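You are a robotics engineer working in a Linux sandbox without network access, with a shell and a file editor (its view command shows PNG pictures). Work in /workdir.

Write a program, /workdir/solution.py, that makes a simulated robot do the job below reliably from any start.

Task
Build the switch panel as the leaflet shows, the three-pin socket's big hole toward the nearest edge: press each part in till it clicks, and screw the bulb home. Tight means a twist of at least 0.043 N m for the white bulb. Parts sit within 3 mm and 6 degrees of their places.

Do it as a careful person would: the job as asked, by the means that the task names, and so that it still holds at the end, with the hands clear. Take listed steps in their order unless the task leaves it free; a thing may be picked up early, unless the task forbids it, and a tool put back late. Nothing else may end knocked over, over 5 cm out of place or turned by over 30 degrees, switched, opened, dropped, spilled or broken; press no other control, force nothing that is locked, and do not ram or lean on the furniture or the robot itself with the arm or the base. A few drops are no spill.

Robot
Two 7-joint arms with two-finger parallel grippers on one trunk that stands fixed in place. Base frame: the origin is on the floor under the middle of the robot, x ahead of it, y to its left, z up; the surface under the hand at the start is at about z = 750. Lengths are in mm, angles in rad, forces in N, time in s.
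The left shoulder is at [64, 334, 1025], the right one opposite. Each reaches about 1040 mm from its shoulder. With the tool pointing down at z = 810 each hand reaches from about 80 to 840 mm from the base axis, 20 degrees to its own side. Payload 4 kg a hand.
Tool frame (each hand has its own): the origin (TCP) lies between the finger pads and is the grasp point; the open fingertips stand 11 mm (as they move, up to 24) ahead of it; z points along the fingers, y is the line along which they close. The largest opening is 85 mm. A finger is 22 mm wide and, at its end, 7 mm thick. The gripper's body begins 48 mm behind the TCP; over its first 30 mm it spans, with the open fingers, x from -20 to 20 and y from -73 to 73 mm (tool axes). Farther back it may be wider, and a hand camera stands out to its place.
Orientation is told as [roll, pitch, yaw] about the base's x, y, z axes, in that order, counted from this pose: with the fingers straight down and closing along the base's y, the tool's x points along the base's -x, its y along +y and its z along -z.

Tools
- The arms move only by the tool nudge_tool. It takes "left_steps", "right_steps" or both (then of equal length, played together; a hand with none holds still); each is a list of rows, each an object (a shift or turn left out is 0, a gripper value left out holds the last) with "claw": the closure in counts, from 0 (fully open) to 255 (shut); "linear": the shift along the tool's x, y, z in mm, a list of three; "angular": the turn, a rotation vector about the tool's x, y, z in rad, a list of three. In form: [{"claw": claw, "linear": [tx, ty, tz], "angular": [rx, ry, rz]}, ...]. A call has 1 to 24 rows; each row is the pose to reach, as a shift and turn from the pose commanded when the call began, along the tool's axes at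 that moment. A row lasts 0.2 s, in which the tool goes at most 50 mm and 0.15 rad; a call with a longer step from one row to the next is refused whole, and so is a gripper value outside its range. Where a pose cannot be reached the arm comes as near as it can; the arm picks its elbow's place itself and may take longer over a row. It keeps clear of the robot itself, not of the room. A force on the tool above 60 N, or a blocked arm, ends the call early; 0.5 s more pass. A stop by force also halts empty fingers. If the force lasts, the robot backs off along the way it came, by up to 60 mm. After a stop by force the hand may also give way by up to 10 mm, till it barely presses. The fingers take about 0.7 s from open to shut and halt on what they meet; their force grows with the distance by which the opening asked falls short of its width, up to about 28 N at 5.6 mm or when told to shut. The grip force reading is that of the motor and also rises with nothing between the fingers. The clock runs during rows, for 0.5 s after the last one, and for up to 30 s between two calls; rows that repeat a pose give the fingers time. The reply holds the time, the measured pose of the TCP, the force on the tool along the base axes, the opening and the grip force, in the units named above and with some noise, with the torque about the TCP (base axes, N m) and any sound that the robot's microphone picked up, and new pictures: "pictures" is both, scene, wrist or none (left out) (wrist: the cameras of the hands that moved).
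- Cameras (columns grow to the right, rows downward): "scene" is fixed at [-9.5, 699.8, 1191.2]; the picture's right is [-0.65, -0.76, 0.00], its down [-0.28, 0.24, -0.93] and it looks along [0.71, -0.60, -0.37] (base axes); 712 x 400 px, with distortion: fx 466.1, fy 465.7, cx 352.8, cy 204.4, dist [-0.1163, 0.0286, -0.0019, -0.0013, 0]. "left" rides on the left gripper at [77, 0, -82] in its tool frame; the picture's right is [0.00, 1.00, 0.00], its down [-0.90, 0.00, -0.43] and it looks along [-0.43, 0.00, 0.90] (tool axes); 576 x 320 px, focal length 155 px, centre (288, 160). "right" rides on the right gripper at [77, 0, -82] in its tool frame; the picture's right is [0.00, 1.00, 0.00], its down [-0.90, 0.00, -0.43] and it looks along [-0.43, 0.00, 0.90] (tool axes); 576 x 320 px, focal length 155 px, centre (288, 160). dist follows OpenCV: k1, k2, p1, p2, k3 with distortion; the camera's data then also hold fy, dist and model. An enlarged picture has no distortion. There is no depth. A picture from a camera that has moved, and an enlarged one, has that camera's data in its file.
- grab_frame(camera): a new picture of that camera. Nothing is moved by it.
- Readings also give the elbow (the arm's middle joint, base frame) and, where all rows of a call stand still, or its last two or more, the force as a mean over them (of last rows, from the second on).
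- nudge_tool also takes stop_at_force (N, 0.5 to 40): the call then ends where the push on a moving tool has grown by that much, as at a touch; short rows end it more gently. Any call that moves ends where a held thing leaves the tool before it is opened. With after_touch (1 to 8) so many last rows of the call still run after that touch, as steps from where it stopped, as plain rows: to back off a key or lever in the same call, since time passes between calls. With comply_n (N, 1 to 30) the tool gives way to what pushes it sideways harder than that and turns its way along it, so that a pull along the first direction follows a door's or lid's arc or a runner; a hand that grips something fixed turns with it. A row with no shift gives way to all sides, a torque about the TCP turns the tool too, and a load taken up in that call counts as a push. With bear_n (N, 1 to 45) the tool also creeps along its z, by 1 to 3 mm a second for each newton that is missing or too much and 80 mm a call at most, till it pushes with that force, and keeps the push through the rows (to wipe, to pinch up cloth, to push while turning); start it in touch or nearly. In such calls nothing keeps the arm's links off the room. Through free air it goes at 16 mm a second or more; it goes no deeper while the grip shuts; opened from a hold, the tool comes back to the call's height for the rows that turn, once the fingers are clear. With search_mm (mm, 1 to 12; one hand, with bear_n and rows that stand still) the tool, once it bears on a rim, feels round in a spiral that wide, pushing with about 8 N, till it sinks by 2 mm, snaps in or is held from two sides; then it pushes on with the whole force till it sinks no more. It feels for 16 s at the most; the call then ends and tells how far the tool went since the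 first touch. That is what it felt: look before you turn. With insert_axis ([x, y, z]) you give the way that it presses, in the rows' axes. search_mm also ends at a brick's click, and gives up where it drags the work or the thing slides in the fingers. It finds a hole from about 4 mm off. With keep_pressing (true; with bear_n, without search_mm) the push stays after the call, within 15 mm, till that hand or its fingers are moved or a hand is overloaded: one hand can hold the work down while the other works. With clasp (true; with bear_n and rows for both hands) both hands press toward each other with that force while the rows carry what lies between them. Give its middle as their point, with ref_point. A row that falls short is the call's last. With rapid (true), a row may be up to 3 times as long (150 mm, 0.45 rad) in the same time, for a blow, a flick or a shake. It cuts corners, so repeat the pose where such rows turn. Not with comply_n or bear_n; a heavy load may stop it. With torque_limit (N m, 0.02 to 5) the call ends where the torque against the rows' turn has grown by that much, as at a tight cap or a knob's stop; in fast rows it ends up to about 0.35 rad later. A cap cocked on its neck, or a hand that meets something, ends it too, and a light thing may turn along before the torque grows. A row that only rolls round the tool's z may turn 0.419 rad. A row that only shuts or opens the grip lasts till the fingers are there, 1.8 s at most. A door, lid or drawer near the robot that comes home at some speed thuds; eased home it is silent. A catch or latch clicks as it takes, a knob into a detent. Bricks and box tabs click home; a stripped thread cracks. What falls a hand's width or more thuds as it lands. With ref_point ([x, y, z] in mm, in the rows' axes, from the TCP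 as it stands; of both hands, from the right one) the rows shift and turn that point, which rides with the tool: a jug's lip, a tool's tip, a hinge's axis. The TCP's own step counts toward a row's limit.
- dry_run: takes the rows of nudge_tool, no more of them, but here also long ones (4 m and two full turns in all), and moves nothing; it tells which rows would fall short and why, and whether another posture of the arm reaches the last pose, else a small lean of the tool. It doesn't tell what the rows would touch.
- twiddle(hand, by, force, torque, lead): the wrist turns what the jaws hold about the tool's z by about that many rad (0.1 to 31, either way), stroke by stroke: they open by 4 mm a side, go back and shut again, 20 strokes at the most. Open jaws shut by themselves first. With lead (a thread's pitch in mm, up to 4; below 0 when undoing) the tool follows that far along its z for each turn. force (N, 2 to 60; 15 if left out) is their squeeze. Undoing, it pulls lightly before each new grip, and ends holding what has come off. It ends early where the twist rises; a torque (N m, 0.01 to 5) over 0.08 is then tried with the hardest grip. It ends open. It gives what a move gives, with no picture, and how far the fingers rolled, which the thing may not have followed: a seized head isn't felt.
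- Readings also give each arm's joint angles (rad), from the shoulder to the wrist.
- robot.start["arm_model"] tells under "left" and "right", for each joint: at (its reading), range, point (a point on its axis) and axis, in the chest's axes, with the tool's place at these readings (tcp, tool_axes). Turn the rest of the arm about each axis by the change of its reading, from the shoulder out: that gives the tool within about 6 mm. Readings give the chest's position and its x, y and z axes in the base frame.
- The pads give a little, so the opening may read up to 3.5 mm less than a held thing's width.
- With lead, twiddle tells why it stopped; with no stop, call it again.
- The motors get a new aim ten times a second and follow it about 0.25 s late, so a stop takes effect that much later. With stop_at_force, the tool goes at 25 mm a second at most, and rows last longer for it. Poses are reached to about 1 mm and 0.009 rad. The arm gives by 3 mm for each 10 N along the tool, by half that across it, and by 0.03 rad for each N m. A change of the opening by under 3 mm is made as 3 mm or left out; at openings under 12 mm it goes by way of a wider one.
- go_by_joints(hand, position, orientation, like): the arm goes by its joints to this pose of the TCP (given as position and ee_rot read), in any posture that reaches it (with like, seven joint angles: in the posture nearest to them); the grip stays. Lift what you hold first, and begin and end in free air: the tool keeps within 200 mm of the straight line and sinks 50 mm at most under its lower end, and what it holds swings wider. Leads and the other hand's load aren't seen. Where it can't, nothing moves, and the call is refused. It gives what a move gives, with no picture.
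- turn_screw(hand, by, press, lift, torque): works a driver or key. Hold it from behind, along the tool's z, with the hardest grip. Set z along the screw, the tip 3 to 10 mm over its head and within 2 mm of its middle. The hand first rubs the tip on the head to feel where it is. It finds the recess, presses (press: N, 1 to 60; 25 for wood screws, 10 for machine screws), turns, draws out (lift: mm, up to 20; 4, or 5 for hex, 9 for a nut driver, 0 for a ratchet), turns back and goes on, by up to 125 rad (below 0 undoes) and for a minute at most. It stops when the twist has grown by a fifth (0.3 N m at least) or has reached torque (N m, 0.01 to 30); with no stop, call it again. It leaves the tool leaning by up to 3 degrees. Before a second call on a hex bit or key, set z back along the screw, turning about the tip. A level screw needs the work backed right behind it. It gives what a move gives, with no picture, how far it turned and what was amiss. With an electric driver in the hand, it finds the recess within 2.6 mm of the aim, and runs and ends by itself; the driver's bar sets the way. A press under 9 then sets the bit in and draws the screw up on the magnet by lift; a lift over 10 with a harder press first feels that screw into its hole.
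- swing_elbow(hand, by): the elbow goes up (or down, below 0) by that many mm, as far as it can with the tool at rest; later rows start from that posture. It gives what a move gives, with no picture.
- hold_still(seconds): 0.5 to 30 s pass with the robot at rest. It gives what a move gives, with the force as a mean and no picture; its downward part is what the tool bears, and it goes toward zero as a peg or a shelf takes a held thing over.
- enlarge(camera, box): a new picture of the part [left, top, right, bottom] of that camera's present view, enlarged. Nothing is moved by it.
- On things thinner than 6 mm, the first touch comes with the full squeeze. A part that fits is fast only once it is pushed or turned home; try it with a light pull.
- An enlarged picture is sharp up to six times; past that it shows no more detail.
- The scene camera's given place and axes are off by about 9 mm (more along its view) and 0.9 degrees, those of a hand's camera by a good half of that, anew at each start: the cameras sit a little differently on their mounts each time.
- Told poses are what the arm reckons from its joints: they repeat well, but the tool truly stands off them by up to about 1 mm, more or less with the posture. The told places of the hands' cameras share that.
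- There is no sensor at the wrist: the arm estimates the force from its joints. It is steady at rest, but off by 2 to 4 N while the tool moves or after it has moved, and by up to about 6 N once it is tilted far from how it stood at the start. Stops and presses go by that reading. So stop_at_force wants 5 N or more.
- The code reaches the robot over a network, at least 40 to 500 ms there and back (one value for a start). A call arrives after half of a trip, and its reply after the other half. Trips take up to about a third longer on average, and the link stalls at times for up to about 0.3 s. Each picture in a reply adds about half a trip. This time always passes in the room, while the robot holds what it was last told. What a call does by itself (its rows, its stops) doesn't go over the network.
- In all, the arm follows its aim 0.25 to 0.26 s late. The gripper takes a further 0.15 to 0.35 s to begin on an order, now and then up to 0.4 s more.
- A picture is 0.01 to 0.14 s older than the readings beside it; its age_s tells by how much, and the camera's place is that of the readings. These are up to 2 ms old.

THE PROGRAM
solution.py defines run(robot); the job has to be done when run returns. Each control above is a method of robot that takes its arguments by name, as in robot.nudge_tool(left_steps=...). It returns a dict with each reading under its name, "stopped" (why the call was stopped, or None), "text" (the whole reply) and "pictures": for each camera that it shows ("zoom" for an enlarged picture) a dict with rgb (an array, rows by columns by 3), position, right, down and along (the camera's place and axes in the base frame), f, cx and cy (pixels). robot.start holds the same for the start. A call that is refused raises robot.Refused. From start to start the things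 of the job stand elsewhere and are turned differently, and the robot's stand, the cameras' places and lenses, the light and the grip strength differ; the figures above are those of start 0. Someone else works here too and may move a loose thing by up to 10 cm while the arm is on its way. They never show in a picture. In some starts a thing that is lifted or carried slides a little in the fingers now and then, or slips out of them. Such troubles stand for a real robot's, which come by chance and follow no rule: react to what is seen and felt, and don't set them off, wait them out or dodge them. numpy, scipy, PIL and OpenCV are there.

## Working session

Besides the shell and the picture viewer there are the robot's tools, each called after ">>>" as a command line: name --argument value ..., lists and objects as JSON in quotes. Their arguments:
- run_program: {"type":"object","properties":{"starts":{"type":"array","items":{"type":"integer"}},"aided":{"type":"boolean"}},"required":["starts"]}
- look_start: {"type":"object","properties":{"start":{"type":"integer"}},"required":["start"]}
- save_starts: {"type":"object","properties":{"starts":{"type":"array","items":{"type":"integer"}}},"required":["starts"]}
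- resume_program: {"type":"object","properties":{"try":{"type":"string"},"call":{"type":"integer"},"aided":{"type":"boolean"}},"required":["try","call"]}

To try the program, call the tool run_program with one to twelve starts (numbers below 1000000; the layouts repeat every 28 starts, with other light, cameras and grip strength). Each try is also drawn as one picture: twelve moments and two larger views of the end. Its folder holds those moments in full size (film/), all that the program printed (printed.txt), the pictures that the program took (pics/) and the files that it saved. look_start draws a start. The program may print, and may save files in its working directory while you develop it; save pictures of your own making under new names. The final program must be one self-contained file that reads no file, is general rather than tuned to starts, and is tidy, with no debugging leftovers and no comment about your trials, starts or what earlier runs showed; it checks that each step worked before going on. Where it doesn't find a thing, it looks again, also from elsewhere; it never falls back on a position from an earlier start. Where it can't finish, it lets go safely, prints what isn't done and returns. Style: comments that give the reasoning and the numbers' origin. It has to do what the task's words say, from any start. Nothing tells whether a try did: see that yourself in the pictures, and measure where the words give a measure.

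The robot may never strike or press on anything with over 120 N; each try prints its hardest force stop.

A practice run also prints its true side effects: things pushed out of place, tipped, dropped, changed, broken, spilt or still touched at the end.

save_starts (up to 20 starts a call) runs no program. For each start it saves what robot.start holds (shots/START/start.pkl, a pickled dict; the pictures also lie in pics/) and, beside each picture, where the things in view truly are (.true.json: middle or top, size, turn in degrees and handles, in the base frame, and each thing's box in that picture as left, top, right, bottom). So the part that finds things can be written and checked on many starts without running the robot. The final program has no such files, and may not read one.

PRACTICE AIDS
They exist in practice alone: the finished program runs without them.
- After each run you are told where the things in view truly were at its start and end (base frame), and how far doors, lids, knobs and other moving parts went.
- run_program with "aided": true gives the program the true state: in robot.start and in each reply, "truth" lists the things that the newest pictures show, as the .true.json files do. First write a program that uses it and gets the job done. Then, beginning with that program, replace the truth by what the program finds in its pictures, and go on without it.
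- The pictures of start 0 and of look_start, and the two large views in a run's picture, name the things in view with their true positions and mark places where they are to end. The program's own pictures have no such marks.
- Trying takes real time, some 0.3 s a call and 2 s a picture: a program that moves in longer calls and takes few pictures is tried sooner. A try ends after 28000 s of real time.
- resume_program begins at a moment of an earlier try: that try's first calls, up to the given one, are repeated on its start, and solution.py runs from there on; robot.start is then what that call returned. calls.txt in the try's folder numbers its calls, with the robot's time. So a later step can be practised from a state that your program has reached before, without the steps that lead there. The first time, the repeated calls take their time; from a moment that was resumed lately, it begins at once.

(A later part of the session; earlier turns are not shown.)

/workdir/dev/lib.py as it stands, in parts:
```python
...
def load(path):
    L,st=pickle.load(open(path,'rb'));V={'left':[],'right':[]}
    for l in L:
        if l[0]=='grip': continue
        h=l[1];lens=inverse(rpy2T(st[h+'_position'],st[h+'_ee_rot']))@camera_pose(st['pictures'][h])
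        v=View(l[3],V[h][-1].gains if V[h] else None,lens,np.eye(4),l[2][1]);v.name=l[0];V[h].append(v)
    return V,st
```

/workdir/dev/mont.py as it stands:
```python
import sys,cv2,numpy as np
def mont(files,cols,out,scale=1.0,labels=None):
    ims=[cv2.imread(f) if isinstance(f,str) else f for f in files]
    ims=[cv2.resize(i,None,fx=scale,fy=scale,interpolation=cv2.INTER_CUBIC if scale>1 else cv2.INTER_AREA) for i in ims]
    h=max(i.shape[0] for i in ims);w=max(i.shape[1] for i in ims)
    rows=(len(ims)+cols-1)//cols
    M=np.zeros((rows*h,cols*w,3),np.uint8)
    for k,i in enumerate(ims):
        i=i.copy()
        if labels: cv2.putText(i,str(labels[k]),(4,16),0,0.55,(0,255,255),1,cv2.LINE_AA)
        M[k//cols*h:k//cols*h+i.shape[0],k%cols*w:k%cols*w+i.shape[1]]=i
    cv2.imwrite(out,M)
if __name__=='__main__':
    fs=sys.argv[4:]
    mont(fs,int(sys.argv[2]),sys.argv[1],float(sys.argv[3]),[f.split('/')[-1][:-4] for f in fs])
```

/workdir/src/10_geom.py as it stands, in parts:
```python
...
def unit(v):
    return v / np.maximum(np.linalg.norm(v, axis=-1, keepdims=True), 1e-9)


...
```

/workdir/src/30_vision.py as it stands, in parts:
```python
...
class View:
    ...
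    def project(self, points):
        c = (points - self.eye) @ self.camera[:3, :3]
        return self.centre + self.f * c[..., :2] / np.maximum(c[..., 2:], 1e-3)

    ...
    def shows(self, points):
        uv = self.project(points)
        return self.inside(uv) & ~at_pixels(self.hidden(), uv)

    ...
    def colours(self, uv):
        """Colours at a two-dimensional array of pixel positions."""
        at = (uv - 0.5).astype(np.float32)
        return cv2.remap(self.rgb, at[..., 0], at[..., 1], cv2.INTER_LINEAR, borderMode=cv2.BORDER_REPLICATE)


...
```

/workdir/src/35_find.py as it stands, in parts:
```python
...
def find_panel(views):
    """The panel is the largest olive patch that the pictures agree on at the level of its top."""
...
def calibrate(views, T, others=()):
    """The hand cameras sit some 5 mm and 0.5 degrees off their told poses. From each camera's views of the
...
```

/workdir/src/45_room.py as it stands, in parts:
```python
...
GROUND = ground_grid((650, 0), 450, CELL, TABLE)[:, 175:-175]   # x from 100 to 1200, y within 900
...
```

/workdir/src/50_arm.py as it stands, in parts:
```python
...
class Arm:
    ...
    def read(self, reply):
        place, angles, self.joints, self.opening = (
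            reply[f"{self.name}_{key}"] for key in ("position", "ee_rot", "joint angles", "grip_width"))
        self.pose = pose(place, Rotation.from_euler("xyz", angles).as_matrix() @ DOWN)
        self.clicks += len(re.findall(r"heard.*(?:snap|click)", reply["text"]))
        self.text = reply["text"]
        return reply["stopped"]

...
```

>>> run_program --starts '[1,2,3,4,5,6,8,9,10,11,12,13]' --aided true

```text
start 1: the program ran to its end; ended at 69 s after 47 calls; force stops 0; side effects: none; picture: runs/012_start1/film.png
truly, at the start (base frame, mm): switch panel box middle [598.0, -40.0, 777.0], turned -90.0 degrees; white switch middle [424.0, -47.0, 762.0], turned -159.0 degrees; white switch middle [734.0, 167.0, 762.0], turned -107.0 degrees; white switch middle [392.0, 50.0, 762.0], turned -80.0 degrees; white switch middle [569.0, 202.0, 762.0], turned 48.0 degrees; white switch middle [580.0, 309.0, 762.0], turned 176.0 degrees; white switch middle [511.0, 338.0, 762.0], turned 96.0 degrees; porcelain fuse middle [742.0, 9.0, 762.0], turned 42.0 degrees; porcelain fuse middle [839.0, 263.0, 762.0], turned -38.0 degrees; porcelain fuse middle [737.0, 254.0, 762.0], turned -43.0 degrees; red indicator middle [412.0, -245.0, 762.0], turned -108.0 degrees; two-pin socket middle [461.0, -168.0, 762.0], turned -80.0 degrees; three-pin socket middle [363.0, -369.0, 762.0], turned -137.0 degrees; fan regulator middle [738.0, -153.0, 767.0], turned -120.0 degrees; batten holder middle [452.0, -331.0, 772.0], turned -96.0 degrees; blue knob middle [573.0, -339.0, 758.0], turned -28.0 degrees
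truly, at the end (base frame, mm): switch panel box middle [598.0, -40.0, 777.0], turned -90.0 degrees; white switch middle [424.0, -47.0, 762.0], turned -159.0 degrees; white switch middle [734.0, 167.0, 762.0], turned -107.0 degrees; white switch middle [392.0, 50.0, 762.0], turned -80.0 degrees; white switch middle [569.0, 202.0, 762.0], turned 48.0 degrees; white switch middle [580.0, 309.0, 762.0], turned 176.0 degrees; white switch middle [511.0, 338.0, 762.0], turned 96.0 degrees; porcelain fuse middle [742.0, 9.0, 762.0], turned 42.0 degrees; porcelain fuse middle [839.0, 263.0, 762.0], turned -38.0 degrees; porcelain fuse middle [737.0, 254.0, 762.0], turned -43.0 degrees; red indicator middle [412.0, -245.0, 762.0], turned -108.0 degrees; two-pin socket middle [461.0, -168.0, 762.0], turned -80.0 degrees; three-pin socket middle [363.0, -369.0, 762.0], turned -137.0 degrees; fan regulator middle [738.0, -153.0, 767.0], turned -120.0 degrees; batten holder middle [452.0, -331.0, 772.0], turned -96.0 degrees; blue knob middle [573.0, -339.0, 758.0], turned -28.0 degrees
[ 0.01  0.19  0.18  0.09  0.01 -0.4  -0.38 -0.18  0.09 -0.3  -0.01 -0.39] 69.1

start 2: the program ran to its end; ended at 71 s after 47 calls; force stops 0; side effects: none; picture: runs/012_start2/film.png
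truly, at the start (base frame, mm): switch panel box middle [598.0, 10.0, 777.0], turned -90.0 degrees; white switch middle [599.0, 243.0, 762.0], turned -57.0 degrees; white switch middle [389.0, 421.0, 762.0], turned 121.0 degrees; white switch middle [730.0, 234.0, 762.0], turned 104.0 degrees; white switch middle [438.0, 225.0, 762.0], turned -90.0 degrees; white switch middle [387.0, 49.0, 762.0], turned 152.0 degrees; white switch middle [741.0, 421.0, 762.0], turned 169.0 degrees; porcelain fuse middle [739.0, 29.0, 762.0], turned 61.0 degrees; porcelain fuse middle [377.0, 153.0, 762.0], turned 151.0 degrees; porcelain fuse middle [543.0, 368.0, 762.0], turned -28.0 degrees; red indicator middle [464.0, -172.0, 762.0], turned 162.0 degrees; two-pin socket middle [353.0, -357.0, 762.0], turned -174.0 degrees; three-pin socket middle [329.0, -114.0, 762.0], turned -67.0 degrees; fan regulator middle [712.0, -436.0, 767.0], turned -163.0 degrees; batten holder middle [879.0, -279.0, 772.0], turned -35.0 degrees; blue knob middle [750.0, -140.0, 758.0], turned -111.0 degrees
truly, at the end (base frame, mm): switch panel box middle [598.0, 10.0, 777.0], turned -90.0 degrees; white switch middle [599.0, 243.0, 762.0], turned -57.0 degrees; white switch middle [389.0, 421.0, 762.0], turned 121.0 degrees; white switch middle [730.0, 234.0, 762.0], turned 104.0 degrees; white switch middle [438.0, 225.0, 762.0], turned -90.0 degrees; white switch middle [387.0, 49.0, 762.0], turned 152.0 degrees; white switch middle [741.0, 421.0, 762.0], turned 169.0 degrees; porcelain fuse middle [739.0, 29.0, 762.0], turned 61.0 degrees; porcelain fuse middle [377.0, 153.0, 762.0], turned 151.0 degrees; porcelain fuse middle [543.0, 368.0, 762.0], turned -28.0 degrees; red indicator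 middle [464.0, -172.0, 762.0], turned 162.0 degrees; two-pin socket middle [353.0, -357.0, 762.0], turned -174.0 degrees; three-pin socket middle [329.0, -114.0, 762.0], turned -67.0 degrees; fan regulator middle [712.0, -436.0, 767.0], turned -163.0 degrees; batten holder middle [879.0, -279.0, 772.0], turned -35.0 degrees; blue knob middle [750.0, -140.0, 758.0], turned -111.0 degrees
[ 0.02  0.1   0.09  0.06  0.01 -0.44 -0.4  -0.19 -0.01 -0.38 -0.01 -0.4 ] 71.3

start 3: the program ran to its end; ended at 72 s after 47 calls; force stops 0; side effects: none; picture: runs/012_start3/film.png
truly, at the start (base frame, mm): switch panel box middle [598.0, -90.0, 777.0], turned -90.0 degrees; white switch middle [368.0, -17.0, 762.0], turned -124.0 degrees; white switch middle [325.0, 82.0, 762.0], turned 159.0 degrees; white switch middle [397.0, 225.0, 762.0], turned -66.0 degrees; white switch middle [817.0, 256.0, 762.0], turned 31.0 degrees; white switch middle [648.0, 151.0, 762.0], turned -127.0 degrees; white switch middle [528.0, 132.0, 762.0], turned 133.0 degrees; porcelain fuse middle [625.0, 365.0, 762.0], turned 156.0 degrees; porcelain fuse middle [597.0, 244.0, 762.0], turned 166.0 degrees; porcelain fuse middle [734.0, 185.0, 762.0], turned 107.0 degrees; red indicator middle [291.0, -185.0, 762.0], turned -161.0 degrees; two-pin socket middle [466.0, -90.0, 762.0], turned 143.0 degrees; three-pin socket middle [327.0, -479.0, 762.0], turned -8.0 degrees; fan regulator middle [604.0, -307.0, 767.0], turned -93.0 degrees; batten holder middle [581.0, -446.0, 772.0], turned 58.0 degrees; blue knob middle [713.0, -512.0, 758.0], turned 142.0 degrees
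truly, at the end (base frame, mm): switch panel box middle [598.0, -90.0, 777.0], turned -90.0 degrees; white switch middle [368.0, -17.0, 762.0], turned -124.0 degrees; white switch middle [325.0, 82.0, 762.0], turned 159.0 degrees; white switch middle [397.0, 225.0, 762.0], turned -66.0 degrees; white switch middle [817.0, 256.0, 762.0], turned 31.0 degrees; white switch middle [648.0, 151.0, 762.0], turned -127.0 degrees; white switch middle [528.0, 132.0, 762.0], turned 133.0 degrees; porcelain fuse middle [625.0, 365.0, 762.0], turned 156.0 degrees; porcelain fuse middle [597.0, 244.0, 762.0], turned 166.0 degrees; porcelain fuse middle [734.0, 185.0, 762.0], turned 107.0 degrees; red indicator middle [291.0, -185.0, 762.0], turned -161.0 degrees; two-pin socket middle [466.0, -90.0, 762.0], turned 143.0 degrees; three-pin socket middle [327.0, -479.0, 762.0], turned -8.0 degrees; fan regulator middle [604.0, -307.0, 767.0], turned -93.0 degrees; batten holder middle [581.0, -446.0, 772.0], turned 58.0 degrees; blue knob middle [713.0, -512.0, 758.0], turned 142.0 degrees
[ 0.03  0.03 -0.01  0.03 -0.08  0.28  0.41  0.12 -0.08 -0.47 -0.35 -0.91] 71.6

start 4: the program ran to its end; ended at 85 s after 47 calls; force stops 0; side effects: none; picture: runs/012_start4/film.png
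truly, at the start (base frame, mm): switch panel box middle [598.0, -90.0, 777.0], turned -90.0 degrees; white switch middle [461.0, -72.0, 762.0], turned -16.0 degrees; white switch middle [342.0, 102.0, 762.0], turned -13.0 degrees; white switch middle [760.0, 324.0, 762.0], turned -58.0 degrees; white switch middle [420.0, 49.0, 762.0], turned 116.0 degrees; white switch middle [504.0, 253.0, 762.0], turned -170.0 degrees; white switch middle [522.0, 184.0, 762.0], turned 114.0 degrees; porcelain fuse middle [551.0, 341.0, 762.0], turned 139.0 degrees; porcelain fuse middle [597.0, 195.0, 762.0], turned -10.0 degrees; porcelain fuse middle [753.0, 174.0, 762.0], turned 57.0 degrees; red indicator middle [356.0, -135.0, 762.0], turned 107.0 degrees; two-pin socket middle [504.0, -497.0, 762.0], turned -95.0 degrees; three-pin socket middle [847.0, -374.0, 762.0], turned -18.0 degrees; fan regulator middle [741.0, -169.0, 767.0], turned 121.0 degrees; batten holder middle [496.0, -348.0, 772.0], turned 158.0 degrees; blue knob middle [385.0, -70.0, 758.0], turned -163.0 degrees
truly, at the end (base frame, mm): switch panel box middle [598.0, -90.0, 777.0], turned -90.0 degrees; white switch middle [461.0, -72.0, 762.0], turned -16.0 degrees; white switch middle [342.0, 102.0, 762.0], turned -13.0 degrees; white switch middle [760.0, 324.0, 762.0], turned -58.0 degrees; white switch middle [420.0, 49.0, 762.0], turned 116.0 degrees; white switch middle [504.0, 253.0, 762.0], turned -170.0 degrees; white switch middle [522.0, 184.0, 762.0], turned 114.0 degrees; porcelain fuse middle [551.0, 341.0, 762.0], turned 139.0 degrees; porcelain fuse middle [597.0, 195.0, 762.0], turned -10.0 degrees; porcelain fuse middle [753.0, 174.0, 762.0], turned 57.0 degrees; red indicator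 middle [356.0, -135.0, 762.0], turned 107.0 degrees; two-pin socket middle [504.0, -497.0, 762.0], turned -95.0 degrees; three-pin socket middle [847.0, -374.0, 762.0], turned -18.0 degrees; fan regulator middle [741.0, -169.0, 767.0], turned 121.0 degrees; batten holder middle [496.0, -348.0, 772.0], turned 158.0 degrees; blue knob middle [385.0, -70.0, 758.0], turned -163.0 degrees
[ 0.03 -0.02 -0.07  0.01 -0.09  0.36  0.5   0.16 -0.17 -0.58 -0.39 -0.91] 85.0

start 5: the program ran to its end; ended at 72 s after 47 calls; force stops 0; side effects: none; picture: runs/012_start5/film.png
truly, at the start (base frame, mm): switch panel box middle [648.0, 60.0, 777.0], turned -90.0 degrees; white switch middle [599.0, 278.0, 762.0], turned -158.0 degrees; white switch middle [546.0, 367.0, 762.0], turned -54.0 degrees; white switch middle [691.0, 424.0, 762.0], turned -109.0 degrees; white switch middle [862.0, 360.0, 762.0], turned 146.0 degrees; white switch middle [521.0, 459.0, 762.0], turned 135.0 degrees; white switch middle [782.0, 198.0, 762.0], turned -26.0 degrees; porcelain fuse middle [508.0, 209.0, 762.0], turned 111.0 degrees; porcelain fuse middle [408.0, 361.0, 762.0], turned 36.0 degrees; porcelain fuse middle [695.0, 316.0, 762.0], turned -64.0 degrees; red indicator middle [732.0, -369.0, 762.0], turned -57.0 degrees; two-pin socket middle [673.0, -256.0, 762.0], turned 170.0 degrees; three-pin socket middle [512.0, 8.0, 762.0], turned 5.0 degrees; fan regulator middle [876.0, -267.0, 767.0], turned -178.0 degrees; batten holder middle [468.0, -225.0, 772.0], turned 124.0 degrees; blue knob middle [782.0, 47.0, 758.0], turned 133.0 degrees
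truly, at the end (base frame, mm): switch panel box middle [648.0, 60.0, 777.0], turned -90.0 degrees; white switch middle [599.0, 278.0, 762.0], turned -158.0 degrees; white switch middle [546.0, 367.0, 762.0], turned -54.0 degrees; white switch middle [691.0, 424.0, 762.0], turned -109.0 degrees; white switch middle [862.0, 360.0, 762.0], turned 146.0 degrees; white switch middle [521.0, 459.0, 762.0], turned 135.0 degrees; white switch middle [782.0, 198.0, 762.0], turned -26.0 degrees; porcelain fuse middle [508.0, 209.0, 762.0], turned 111.0 degrees; porcelain fuse middle [408.0, 361.0, 762.0], turned 36.0 degrees; porcelain fuse middle [695.0, 316.0, 762.0], turned -64.0 degrees; red indicator middle [732.0, -369.0, 762.0], turned -57.0 degrees; two-pin socket middle [673.0, -256.0, 762.0], turned 170.0 degrees; three-pin socket middle [512.0, 8.0, 762.0], turned 5.0 degrees; fan regulator middle [876.0, -267.0, 767.0], turned -178.0 degrees; batten holder middle [468.0, -225.0, 772.0], turned 124.0 degrees; blue knob middle [782.0, 47.0, 758.0], turned 133.0 degrees
[-0.    0.29  0.3   0.13 -0.04  0.04  0.11 -0.    0.14 -0.23  0.47  0.06] 71.7

start 6: the program ran to its end; ended at 80 s after 47 calls; force stops 0; side effects: none; picture: runs/012_start6/film.png
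truly, at the start (base frame, mm): switch panel box middle [588.0, 51.0, 777.0], turned -91.0 degrees; white switch middle [393.0, 94.0, 762.0], turned -171.0 degrees; white switch middle [671.0, 366.0, 762.0], turned 177.0 degrees; white switch middle [439.0, 181.0, 762.0], turned 76.0 degrees; white switch middle [741.0, -11.0, 762.0], turned 1.0 degrees; white switch middle [730.0, 183.0, 762.0], turned -153.0 degrees; white switch middle [556.0, 460.0, 762.0], turned -102.0 degrees; porcelain fuse middle [704.0, 282.0, 762.0], turned 155.0 degrees; porcelain fuse middle [603.0, 362.0, 762.0], turned 77.0 degrees; porcelain fuse middle [557.0, 280.0, 762.0], turned 93.0 degrees; red indicator middle [751.0, -302.0, 762.0], turned 153.0 degrees; two-pin socket middle [753.0, -99.0, 762.0], turned 47.0 degrees; three-pin socket middle [416.0, -320.0, 762.0], turned 4.0 degrees; fan regulator middle [578.0, -188.0, 767.0], turned 74.0 degrees; batten holder middle [675.0, -383.0, 772.0], turned -153.0 degrees; blue knob middle [461.0, 91.0, 758.0], turned 104.0 degrees
truly, at the end (base frame, mm): switch panel box middle [588.0, 51.0, 777.0], turned -91.0 degrees; white switch middle [393.0, 94.0, 762.0], turned -171.0 degrees; white switch middle [671.0, 366.0, 762.0], turned 177.0 degrees; white switch middle [439.0, 181.0, 762.0], turned 76.0 degrees; white switch middle [741.0, -11.0, 762.0], turned 1.0 degrees; white switch middle [730.0, 183.0, 762.0], turned -153.0 degrees; white switch middle [556.0, 460.0, 762.0], turned -102.0 degrees; porcelain fuse middle [704.0, 282.0, 762.0], turned 155.0 degrees; porcelain fuse middle [603.0, 362.0, 762.0], turned 77.0 degrees; porcelain fuse middle [557.0, 280.0, 762.0], turned 93.0 degrees; red indicator middle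 [751.0, -302.0, 762.0], turned 153.0 degrees; two-pin socket middle [753.0, -99.0, 762.0], turned 47.0 degrees; three-pin socket middle [416.0, -320.0, 762.0], turned 4.0 degrees; fan regulator middle [578.0, -188.0, 767.0], turned 74.0 degrees; batten holder middle [675.0, -383.0, 772.0], turned -153.0 degrees; blue knob middle [461.0, 91.0, 758.0], turned 104.0 degrees
[ 0.01  0.19  0.18  0.09  0.01 -0.4  -0.41 -0.19  0.05 -0.29 -0.01 -0.41] 79.9

start 8: the program ran to its end; ended at 73 s after 47 calls; force stops 0; side effects: none; picture: runs/012_start8/film.png
truly, at the start (base frame, mm): switch panel box middle [578.0, -49.0, 777.0], turned -88.0 degrees; white switch middle [399.0, 158.0, 762.0], turned 104.0 degrees; white switch middle [535.0, 353.0, 762.0], turned -114.0 degrees; white switch middle [460.0, 328.0, 762.0], turned 12.0 degrees; white switch middle [782.0, 239.0, 762.0], turned 38.0 degrees; white switch middle [702.0, 286.0, 762.0], turned -90.0 degrees; white switch middle [774.0, 319.0, 762.0], turned -169.0 degrees; porcelain fuse middle [580.0, 233.0, 762.0], turned 42.0 degrees; porcelain fuse middle [701.0, 211.0, 762.0], turned -85.0 degrees; porcelain fuse middle [846.0, 271.0, 762.0], turned 2.0 degrees; red indicator middle [543.0, -275.0, 762.0], turned 113.0 degrees; two-pin socket middle [481.0, -384.0, 762.0], turned -168.0 degrees; three-pin socket middle [445.0, -294.0, 762.0], turned 72.0 degrees; fan regulator middle [384.0, 14.0, 767.0], turned -114.0 degrees; batten holder middle [554.0, -359.0, 772.0], turned 109.0 degrees; blue knob middle [763.0, -324.0, 758.0], turned -81.0 degrees
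truly, at the end (base frame, mm): switch panel box middle [578.0, -49.0, 777.0], turned -88.0 degrees; white switch middle [399.0, 158.0, 762.0], turned 104.0 degrees; white switch middle [535.0, 353.0, 762.0], turned -114.0 degrees; white switch middle [460.0, 328.0, 762.0], turned 12.0 degrees; white switch middle [782.0, 239.0, 762.0], turned 38.0 degrees; white switch middle [702.0, 286.0, 762.0], turned -90.0 degrees; white switch middle [774.0, 319.0, 762.0], turned -169.0 degrees; porcelain fuse middle [580.0, 233.0, 762.0], turned 42.0 degrees; porcelain fuse middle [701.0, 211.0, 762.0], turned -85.0 degrees; porcelain fuse middle [846.0, 271.0, 762.0], turned 2.0 degrees; red indicator middle [543.0, -275.0, 762.0], turned 113.0 degrees; two-pin socket middle [481.0, -384.0, 762.0], turned -168.0 degrees; three-pin socket middle [445.0, -294.0, 762.0], turned 72.0 degrees; fan regulator middle [384.0, 14.0, 767.0], turned -114.0 degrees; batten holder middle [554.0, -359.0, 772.0], turned 109.0 degrees; blue knob middle [763.0, -324.0, 758.0], turned -81.0 degrees
[ 0.01  0.19  0.15  0.09  0.   -0.31 -0.32 -0.14  0.08 -0.28 -0.01 -0.36] 73.1

start 9: the program ran to its end; ended at 86 s after 47 calls; force stops 0; side effects: none; picture: runs/012_start9/film.png
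truly, at the start (base frame, mm): switch panel box middle [659.0, 2.0, 777.0], turned -90.0 degrees; white switch middle [430.0, -62.0, 762.0], turned 166.0 degrees; white switch middle [523.0, 67.0, 762.0], turned 9.0 degrees; white switch middle [727.0, 441.0, 762.0], turned -11.0 degrees; white switch middle [491.0, 339.0, 762.0], turned 100.0 degrees; white switch middle [867.0, 324.0, 762.0], turned 91.0 degrees; white switch middle [464.0, 422.0, 762.0], turned -87.0 degrees; porcelain fuse middle [650.0, 305.0, 762.0], turned -45.0 degrees; porcelain fuse middle [517.0, 203.0, 762.0], turned -26.0 degrees; porcelain fuse middle [777.0, 259.0, 762.0], turned 174.0 degrees; red indicator middle [500.0, -25.0, 762.0], turned -80.0 degrees; two-pin socket middle [541.0, -229.0, 762.0], turned 172.0 degrees; three-pin socket middle [630.0, -356.0, 762.0], turned 19.0 degrees; fan regulator middle [426.0, -279.0, 767.0], turned -78.0 degrees; batten holder middle [831.0, -457.0, 772.0], turned -137.0 degrees; blue knob middle [515.0, -155.0, 758.0], turned -2.0 degrees
truly, at the end (base frame, mm): switch panel box middle [659.0, 2.0, 777.0], turned -90.0 degrees; white switch middle [430.0, -62.0, 762.0], turned 166.0 degrees; white switch middle [523.0, 67.0, 762.0], turned 9.0 degrees; white switch middle [727.0, 441.0, 762.0], turned -11.0 degrees; white switch middle [491.0, 339.0, 762.0], turned 100.0 degrees; white switch middle [867.0, 324.0, 762.0], turned 91.0 degrees; white switch middle [464.0, 422.0, 762.0], turned -87.0 degrees; porcelain fuse middle [650.0, 305.0, 762.0], turned -45.0 degrees; porcelain fuse middle [517.0, 203.0, 762.0], turned -26.0 degrees; porcelain fuse middle [777.0, 259.0, 762.0], turned 174.0 degrees; red indicator middle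 [500.0, -25.0, 762.0], turned -80.0 degrees; two-pin socket middle [541.0, -229.0, 762.0], turned 172.0 degrees; three-pin socket middle [630.0, -356.0, 762.0], turned 19.0 degrees; fan regulator middle [426.0, -279.0, 767.0], turned -78.0 degrees; batten holder middle [831.0, -457.0, 772.0], turned -137.0 degrees; blue knob middle [515.0, -155.0, 758.0], turned -2.0 degrees
[ 0.03  0.   -0.04  0.02  0.01 -0.33 -0.32 -0.15 -0.18 -0.58  0.03 -0.38] 85.8

start 10: the program ran to its end; ended at 71 s after 47 calls; force stops 0; side effects: none; picture: runs/012_start10/film.png
truly, at the start (base frame, mm): switch panel box middle [643.0, 2.0, 777.0], turned -98.0 degrees; white switch middle [452.0, -76.0, 762.0], turned -53.0 degrees; white switch middle [353.0, 221.0, 762.0], turned -141.0 degrees; white switch middle [472.0, 111.0, 762.0], turned 140.0 degrees; white switch middle [433.0, 365.0, 762.0], turned 125.0 degrees; white switch middle [849.0, 337.0, 762.0], turned -154.0 degrees; white switch middle [460.0, 231.0, 762.0], turned -166.0 degrees; porcelain fuse middle [752.0, 247.0, 762.0], turned -174.0 degrees; porcelain fuse middle [558.0, 269.0, 762.0], turned -119.0 degrees; porcelain fuse middle [574.0, 360.0, 762.0], turned 109.0 degrees; red indicator middle [424.0, -442.0, 762.0], turned 64.0 degrees; two-pin socket middle [656.0, -467.0, 762.0], turned 20.0 degrees; three-pin socket middle [541.0, -291.0, 762.0], turned -21.0 degrees; fan regulator middle [483.0, -170.0, 767.0], turned -175.0 degrees; batten holder middle [558.0, -449.0, 772.0], turned -88.0 degrees; blue knob middle [617.0, -283.0, 758.0], turned 45.0 degrees
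truly, at the end (base frame, mm): switch panel box middle [643.0, 2.0, 777.0], turned -98.0 degrees; white switch middle [452.0, -76.0, 762.0], turned -53.0 degrees; white switch middle [353.0, 221.0, 762.0], turned -141.0 degrees; white switch middle [472.0, 111.0, 762.0], turned 140.0 degrees; white switch middle [433.0, 365.0, 762.0], turned 125.0 degrees; white switch middle [849.0, 337.0, 762.0], turned -154.0 degrees; white switch middle [460.0, 231.0, 762.0], turned -166.0 degrees; porcelain fuse middle [752.0, 247.0, 762.0], turned -174.0 degrees; porcelain fuse middle [558.0, 269.0, 762.0], turned -119.0 degrees; porcelain fuse middle [574.0, 360.0, 762.0], turned 109.0 degrees; red indicator middle [424.0, -442.0, 762.0], turned 64.0 degrees; two-pin socket middle [656.0, -467.0, 762.0], turned 20.0 degrees; three-pin socket middle [541.0, -291.0, 762.0], turned -21.0 degrees; fan regulator middle [483.0, -170.0, 767.0], turned -175.0 degrees; batten holder middle [558.0, -449.0, 772.0], turned -88.0 degrees; blue knob middle [617.0, -283.0, 758.0], turned 45.0 degrees
[ 0.02  0.12  0.09  0.06 -0.01 -0.14 -0.11 -0.07 -0.01 -0.4   0.18 -0.22] 71.2

start 11: the program ran to its end; ended at 65 s after 47 calls; force stops 0; side effects: none; picture: runs/012_start11/film.png
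truly, at the start (base frame, mm): switch panel box middle [429.0, -32.0, 777.0], turned 166.0 degrees; white switch middle [434.0, 169.0, 762.0], turned 80.0 degrees; white switch middle [316.0, 170.0, 762.0], turned -22.0 degrees; white switch middle [596.0, 296.0, 762.0], turned 125.0 degrees; white switch middle [501.0, 143.0, 762.0], turned -176.0 degrees; white switch middle [794.0, 349.0, 762.0], turned 30.0 degrees; white switch middle [703.0, 341.0, 762.0], turned -22.0 degrees; porcelain fuse middle [604.0, 207.0, 762.0], turned 166.0 degrees; porcelain fuse middle [704.0, 69.0, 762.0], turned -71.0 degrees; porcelain fuse middle [513.0, 271.0, 762.0], turned -109.0 degrees; red indicator middle [721.0, -114.0, 762.0], turned 139.0 degrees; two-pin socket middle [678.0, -49.0, 762.0], turned -101.0 degrees; three-pin socket middle [505.0, -236.0, 762.0], turned -109.0 degrees; fan regulator middle [548.0, -373.0, 767.0], turned -105.0 degrees; batten holder middle [786.0, -346.0, 772.0], turned -40.0 degrees; blue knob middle [716.0, -197.0, 758.0], turned -84.0 degrees
truly, at the end (base frame, mm): switch panel box middle [429.0, -32.0, 777.0], turned 166.0 degrees; white switch middle [434.0, 169.0, 762.0], turned 80.0 degrees; white switch middle [316.0, 170.0, 762.0], turned -22.0 degrees; white switch middle [596.0, 296.0, 762.0], turned 125.0 degrees; white switch middle [501.0, 143.0, 762.0], turned -176.0 degrees; white switch middle [794.0, 349.0, 762.0], turned 30.0 degrees; white switch middle [703.0, 341.0, 762.0], turned -22.0 degrees; porcelain fuse middle [604.0, 207.0, 762.0], turned 166.0 degrees; porcelain fuse middle [704.0, 69.0, 762.0], turned -71.0 degrees; porcelain fuse middle [513.0, 271.0, 762.0], turned -109.0 degrees; red indicator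 middle [721.0, -114.0, 762.0], turned 139.0 degrees; two-pin socket middle [678.0, -49.0, 762.0], turned -101.0 degrees; three-pin socket middle [505.0, -236.0, 762.0], turned -109.0 degrees; fan regulator middle [548.0, -373.0, 767.0], turned -105.0 degrees; batten holder middle [786.0, -346.0, 772.0], turned -40.0 degrees; blue knob middle [716.0, -197.0, 758.0], turned -84.0 degrees
[ 0.04 -0.11 -0.17 -0.03  0.02 -0.44 -0.45 -0.2  -0.15 -0.47 -0.01 -0.24] 65.3

start 12: the program ran to its end; ended at 67 s after 47 calls; force stops 0; side effects: none; picture: runs/012_start12/film.png
truly, at the start (base frame, mm): switch panel box middle [629.0, -37.0, 777.0], turned -81.0 degrees; white switch middle [422.0, 153.0, 762.0], turned 34.0 degrees; white switch middle [669.0, 377.0, 762.0], turned 109.0 degrees; white switch middle [718.0, 208.0, 762.0], turned 102.0 degrees; white switch middle [498.0, 223.0, 762.0], turned 16.0 degrees; white switch middle [465.0, 25.0, 762.0], turned 60.0 degrees; white switch middle [355.0, 262.0, 762.0], turned -180.0 degrees; porcelain fuse middle [679.0, 276.0, 762.0], turned 73.0 degrees; porcelain fuse middle [579.0, 334.0, 762.0], turned -62.0 degrees; porcelain fuse middle [775.0, 405.0, 762.0], turned 76.0 degrees; red indicator middle [709.0, -462.0, 762.0], turned -9.0 degrees; two-pin socket middle [597.0, -389.0, 762.0], turned -96.0 degrees; three-pin socket middle [386.0, -248.0, 762.0], turned -142.0 degrees; fan regulator middle [793.0, -264.0, 767.0], turned 172.0 degrees; batten holder middle [373.0, -417.0, 772.0], turned -49.0 degrees; blue knob middle [308.0, -254.0, 758.0], turned 71.0 degrees
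truly, at the end (base frame, mm): switch panel box middle [629.0, -37.0, 777.0], turned -81.0 degrees; white switch middle [422.0, 153.0, 762.0], turned 34.0 degrees; white switch middle [669.0, 377.0, 762.0], turned 109.0 degrees; white switch middle [718.0, 208.0, 762.0], turned 102.0 degrees; white switch middle [498.0, 223.0, 762.0], turned 16.0 degrees; white switch middle [465.0, 25.0, 762.0], turned 60.0 degrees; white switch middle [355.0, 262.0, 762.0], turned -180.0 degrees; porcelain fuse middle [679.0, 276.0, 762.0], turned 73.0 degrees; porcelain fuse middle [579.0, 334.0, 762.0], turned -62.0 degrees; porcelain fuse middle [775.0, 405.0, 762.0], turned 76.0 degrees; red indicator middle [709.0, -462.0, 762.0], turned -9.0 degrees; two-pin socket middle [597.0, -389.0, 762.0], turned -96.0 degrees; three-pin socket middle [386.0, -248.0, 762.0], turned -142.0 degrees; fan regulator middle [793.0, -264.0, 767.0], turned 172.0 degrees; batten holder middle [373.0, -417.0, 772.0], turned -49.0 degrees; blue knob middle [308.0, -254.0, 758.0], turned 71.0 degrees
[ 0.02  0.06  0.02  0.04  0.01 -0.35 -0.33 -0.16 -0.07 -0.46  0.01 -0.39] 66.8

start 13: the program ran to its end; ended at 75 s after 47 calls; force stops 0; side effects: none; picture: runs/012_start13/film.png
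truly, at the start (base frame, mm): switch panel box middle [605.0, -23.0, 777.0], turned -92.0 degrees; white switch middle [378.0, 113.0, 762.0], turned 64.0 degrees; white switch middle [683.0, 379.0, 762.0], turned 50.0 degrees; white switch middle [428.0, -3.0, 762.0], turned -137.0 degrees; white switch middle [864.0, 292.0, 762.0], turned 178.0 degrees; white switch middle [415.0, 193.0, 762.0], turned 180.0 degrees; white switch middle [575.0, 338.0, 762.0], turned 163.0 degrees; porcelain fuse middle [434.0, 324.0, 762.0], turned -140.0 degrees; porcelain fuse middle [600.0, 231.0, 762.0], turned -95.0 degrees; porcelain fuse middle [792.0, 418.0, 762.0], turned -103.0 degrees; red indicator middle [578.0, -299.0, 762.0], turned 42.0 degrees; two-pin socket middle [434.0, -305.0, 762.0], turned -127.0 degrees; three-pin socket middle [550.0, -390.0, 762.0], turned -98.0 degrees; fan regulator middle [800.0, -354.0, 767.0], turned 100.0 degrees; batten holder middle [392.0, -377.0, 772.0], turned -177.0 degrees; blue knob middle [742.0, -117.0, 758.0], turned 44.0 degrees
truly, at the end (base frame, mm): switch panel box middle [605.0, -23.0, 777.0], turned -92.0 degrees; white switch middle [378.0, 113.0, 762.0], turned 64.0 degrees; white switch middle [683.0, 379.0, 762.0], turned 50.0 degrees; white switch middle [428.0, -3.0, 762.0], turned -137.0 degrees; white switch middle [864.0, 292.0, 762.0], turned 178.0 degrees; white switch middle [415.0, 193.0, 762.0], turned 180.0 degrees; white switch middle [575.0, 338.0, 762.0], turned 163.0 degrees; porcelain fuse middle [434.0, 324.0, 762.0], turned -140.0 degrees; porcelain fuse middle [600.0, 231.0, 762.0], turned -95.0 degrees; porcelain fuse middle [792.0, 418.0, 762.0], turned -103.0 degrees; red indicator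 middle [578.0, -299.0, 762.0], turned 42.0 degrees; two-pin socket middle [434.0, -305.0, 762.0], turned -127.0 degrees; three-pin socket middle [550.0, -390.0, 762.0], turned -98.0 degrees; fan regulator middle [800.0, -354.0, 767.0], turned 100.0 degrees; batten holder middle [392.0, -377.0, 772.0], turned -177.0 degrees; blue knob middle [742.0, -117.0, 758.0], turned 44.0 degrees
[ 0.02  0.12  0.09  0.06  0.   -0.39 -0.36 -0.17  0.01 -0.39 -0.   -0.38] 75.1
```

```bash
cd /workdir && export OMP_NUM_THREADS=1 OPENBLAS_NUM_THREADS=1 && rm -rf runs/00[3-9]_*/pics runs/010*/pics; cat > dev/g1.py <<'E'
exec(open('/workdir/dev/lib.py').read())
ims=[]
for path in sys.argv[1:]:
    n=int(path.split('start')[1].split('/')[0])
    V,st=load(path+'/log.pkl');views=V['left']+V['right']
    P=find_panel(views);P,M=calibrate([V['left'],V['right']],P)
    pickle.dump((P,M,[]),open(f'dev/found{n}.pkl','wb'))
    acc=np.zeros(GROUND.shape);w=np.zeros(GROUND.shape[:2])
    for v in views:
        if v.name=='calib': continue
        k=v.shows(GROUND)/(((GROUND-v.eye)@v.camera[:3,2]).clip(1)/v.f)**2*unit(v.eye-GROUND)[...,2]**12
        acc+=v.colours(v.project(GROUND))*k[...,None];w+=k
    im=np.clip(acc/np.maximum(w,1e-12)[...,None],0,255).astype('u1')[...,::-1]
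    ims.append(np.ascontiguousarray(im.transpose(1,0,2)[::-1,::-1]))
mont(ims,3,'view/a.png',.62,sys.argv[1:])
E
python3 dev/g1.py runs/012_start{1,2,3,4,5,6,8,9,10,11,12,13}
```

```text
(no output)
```

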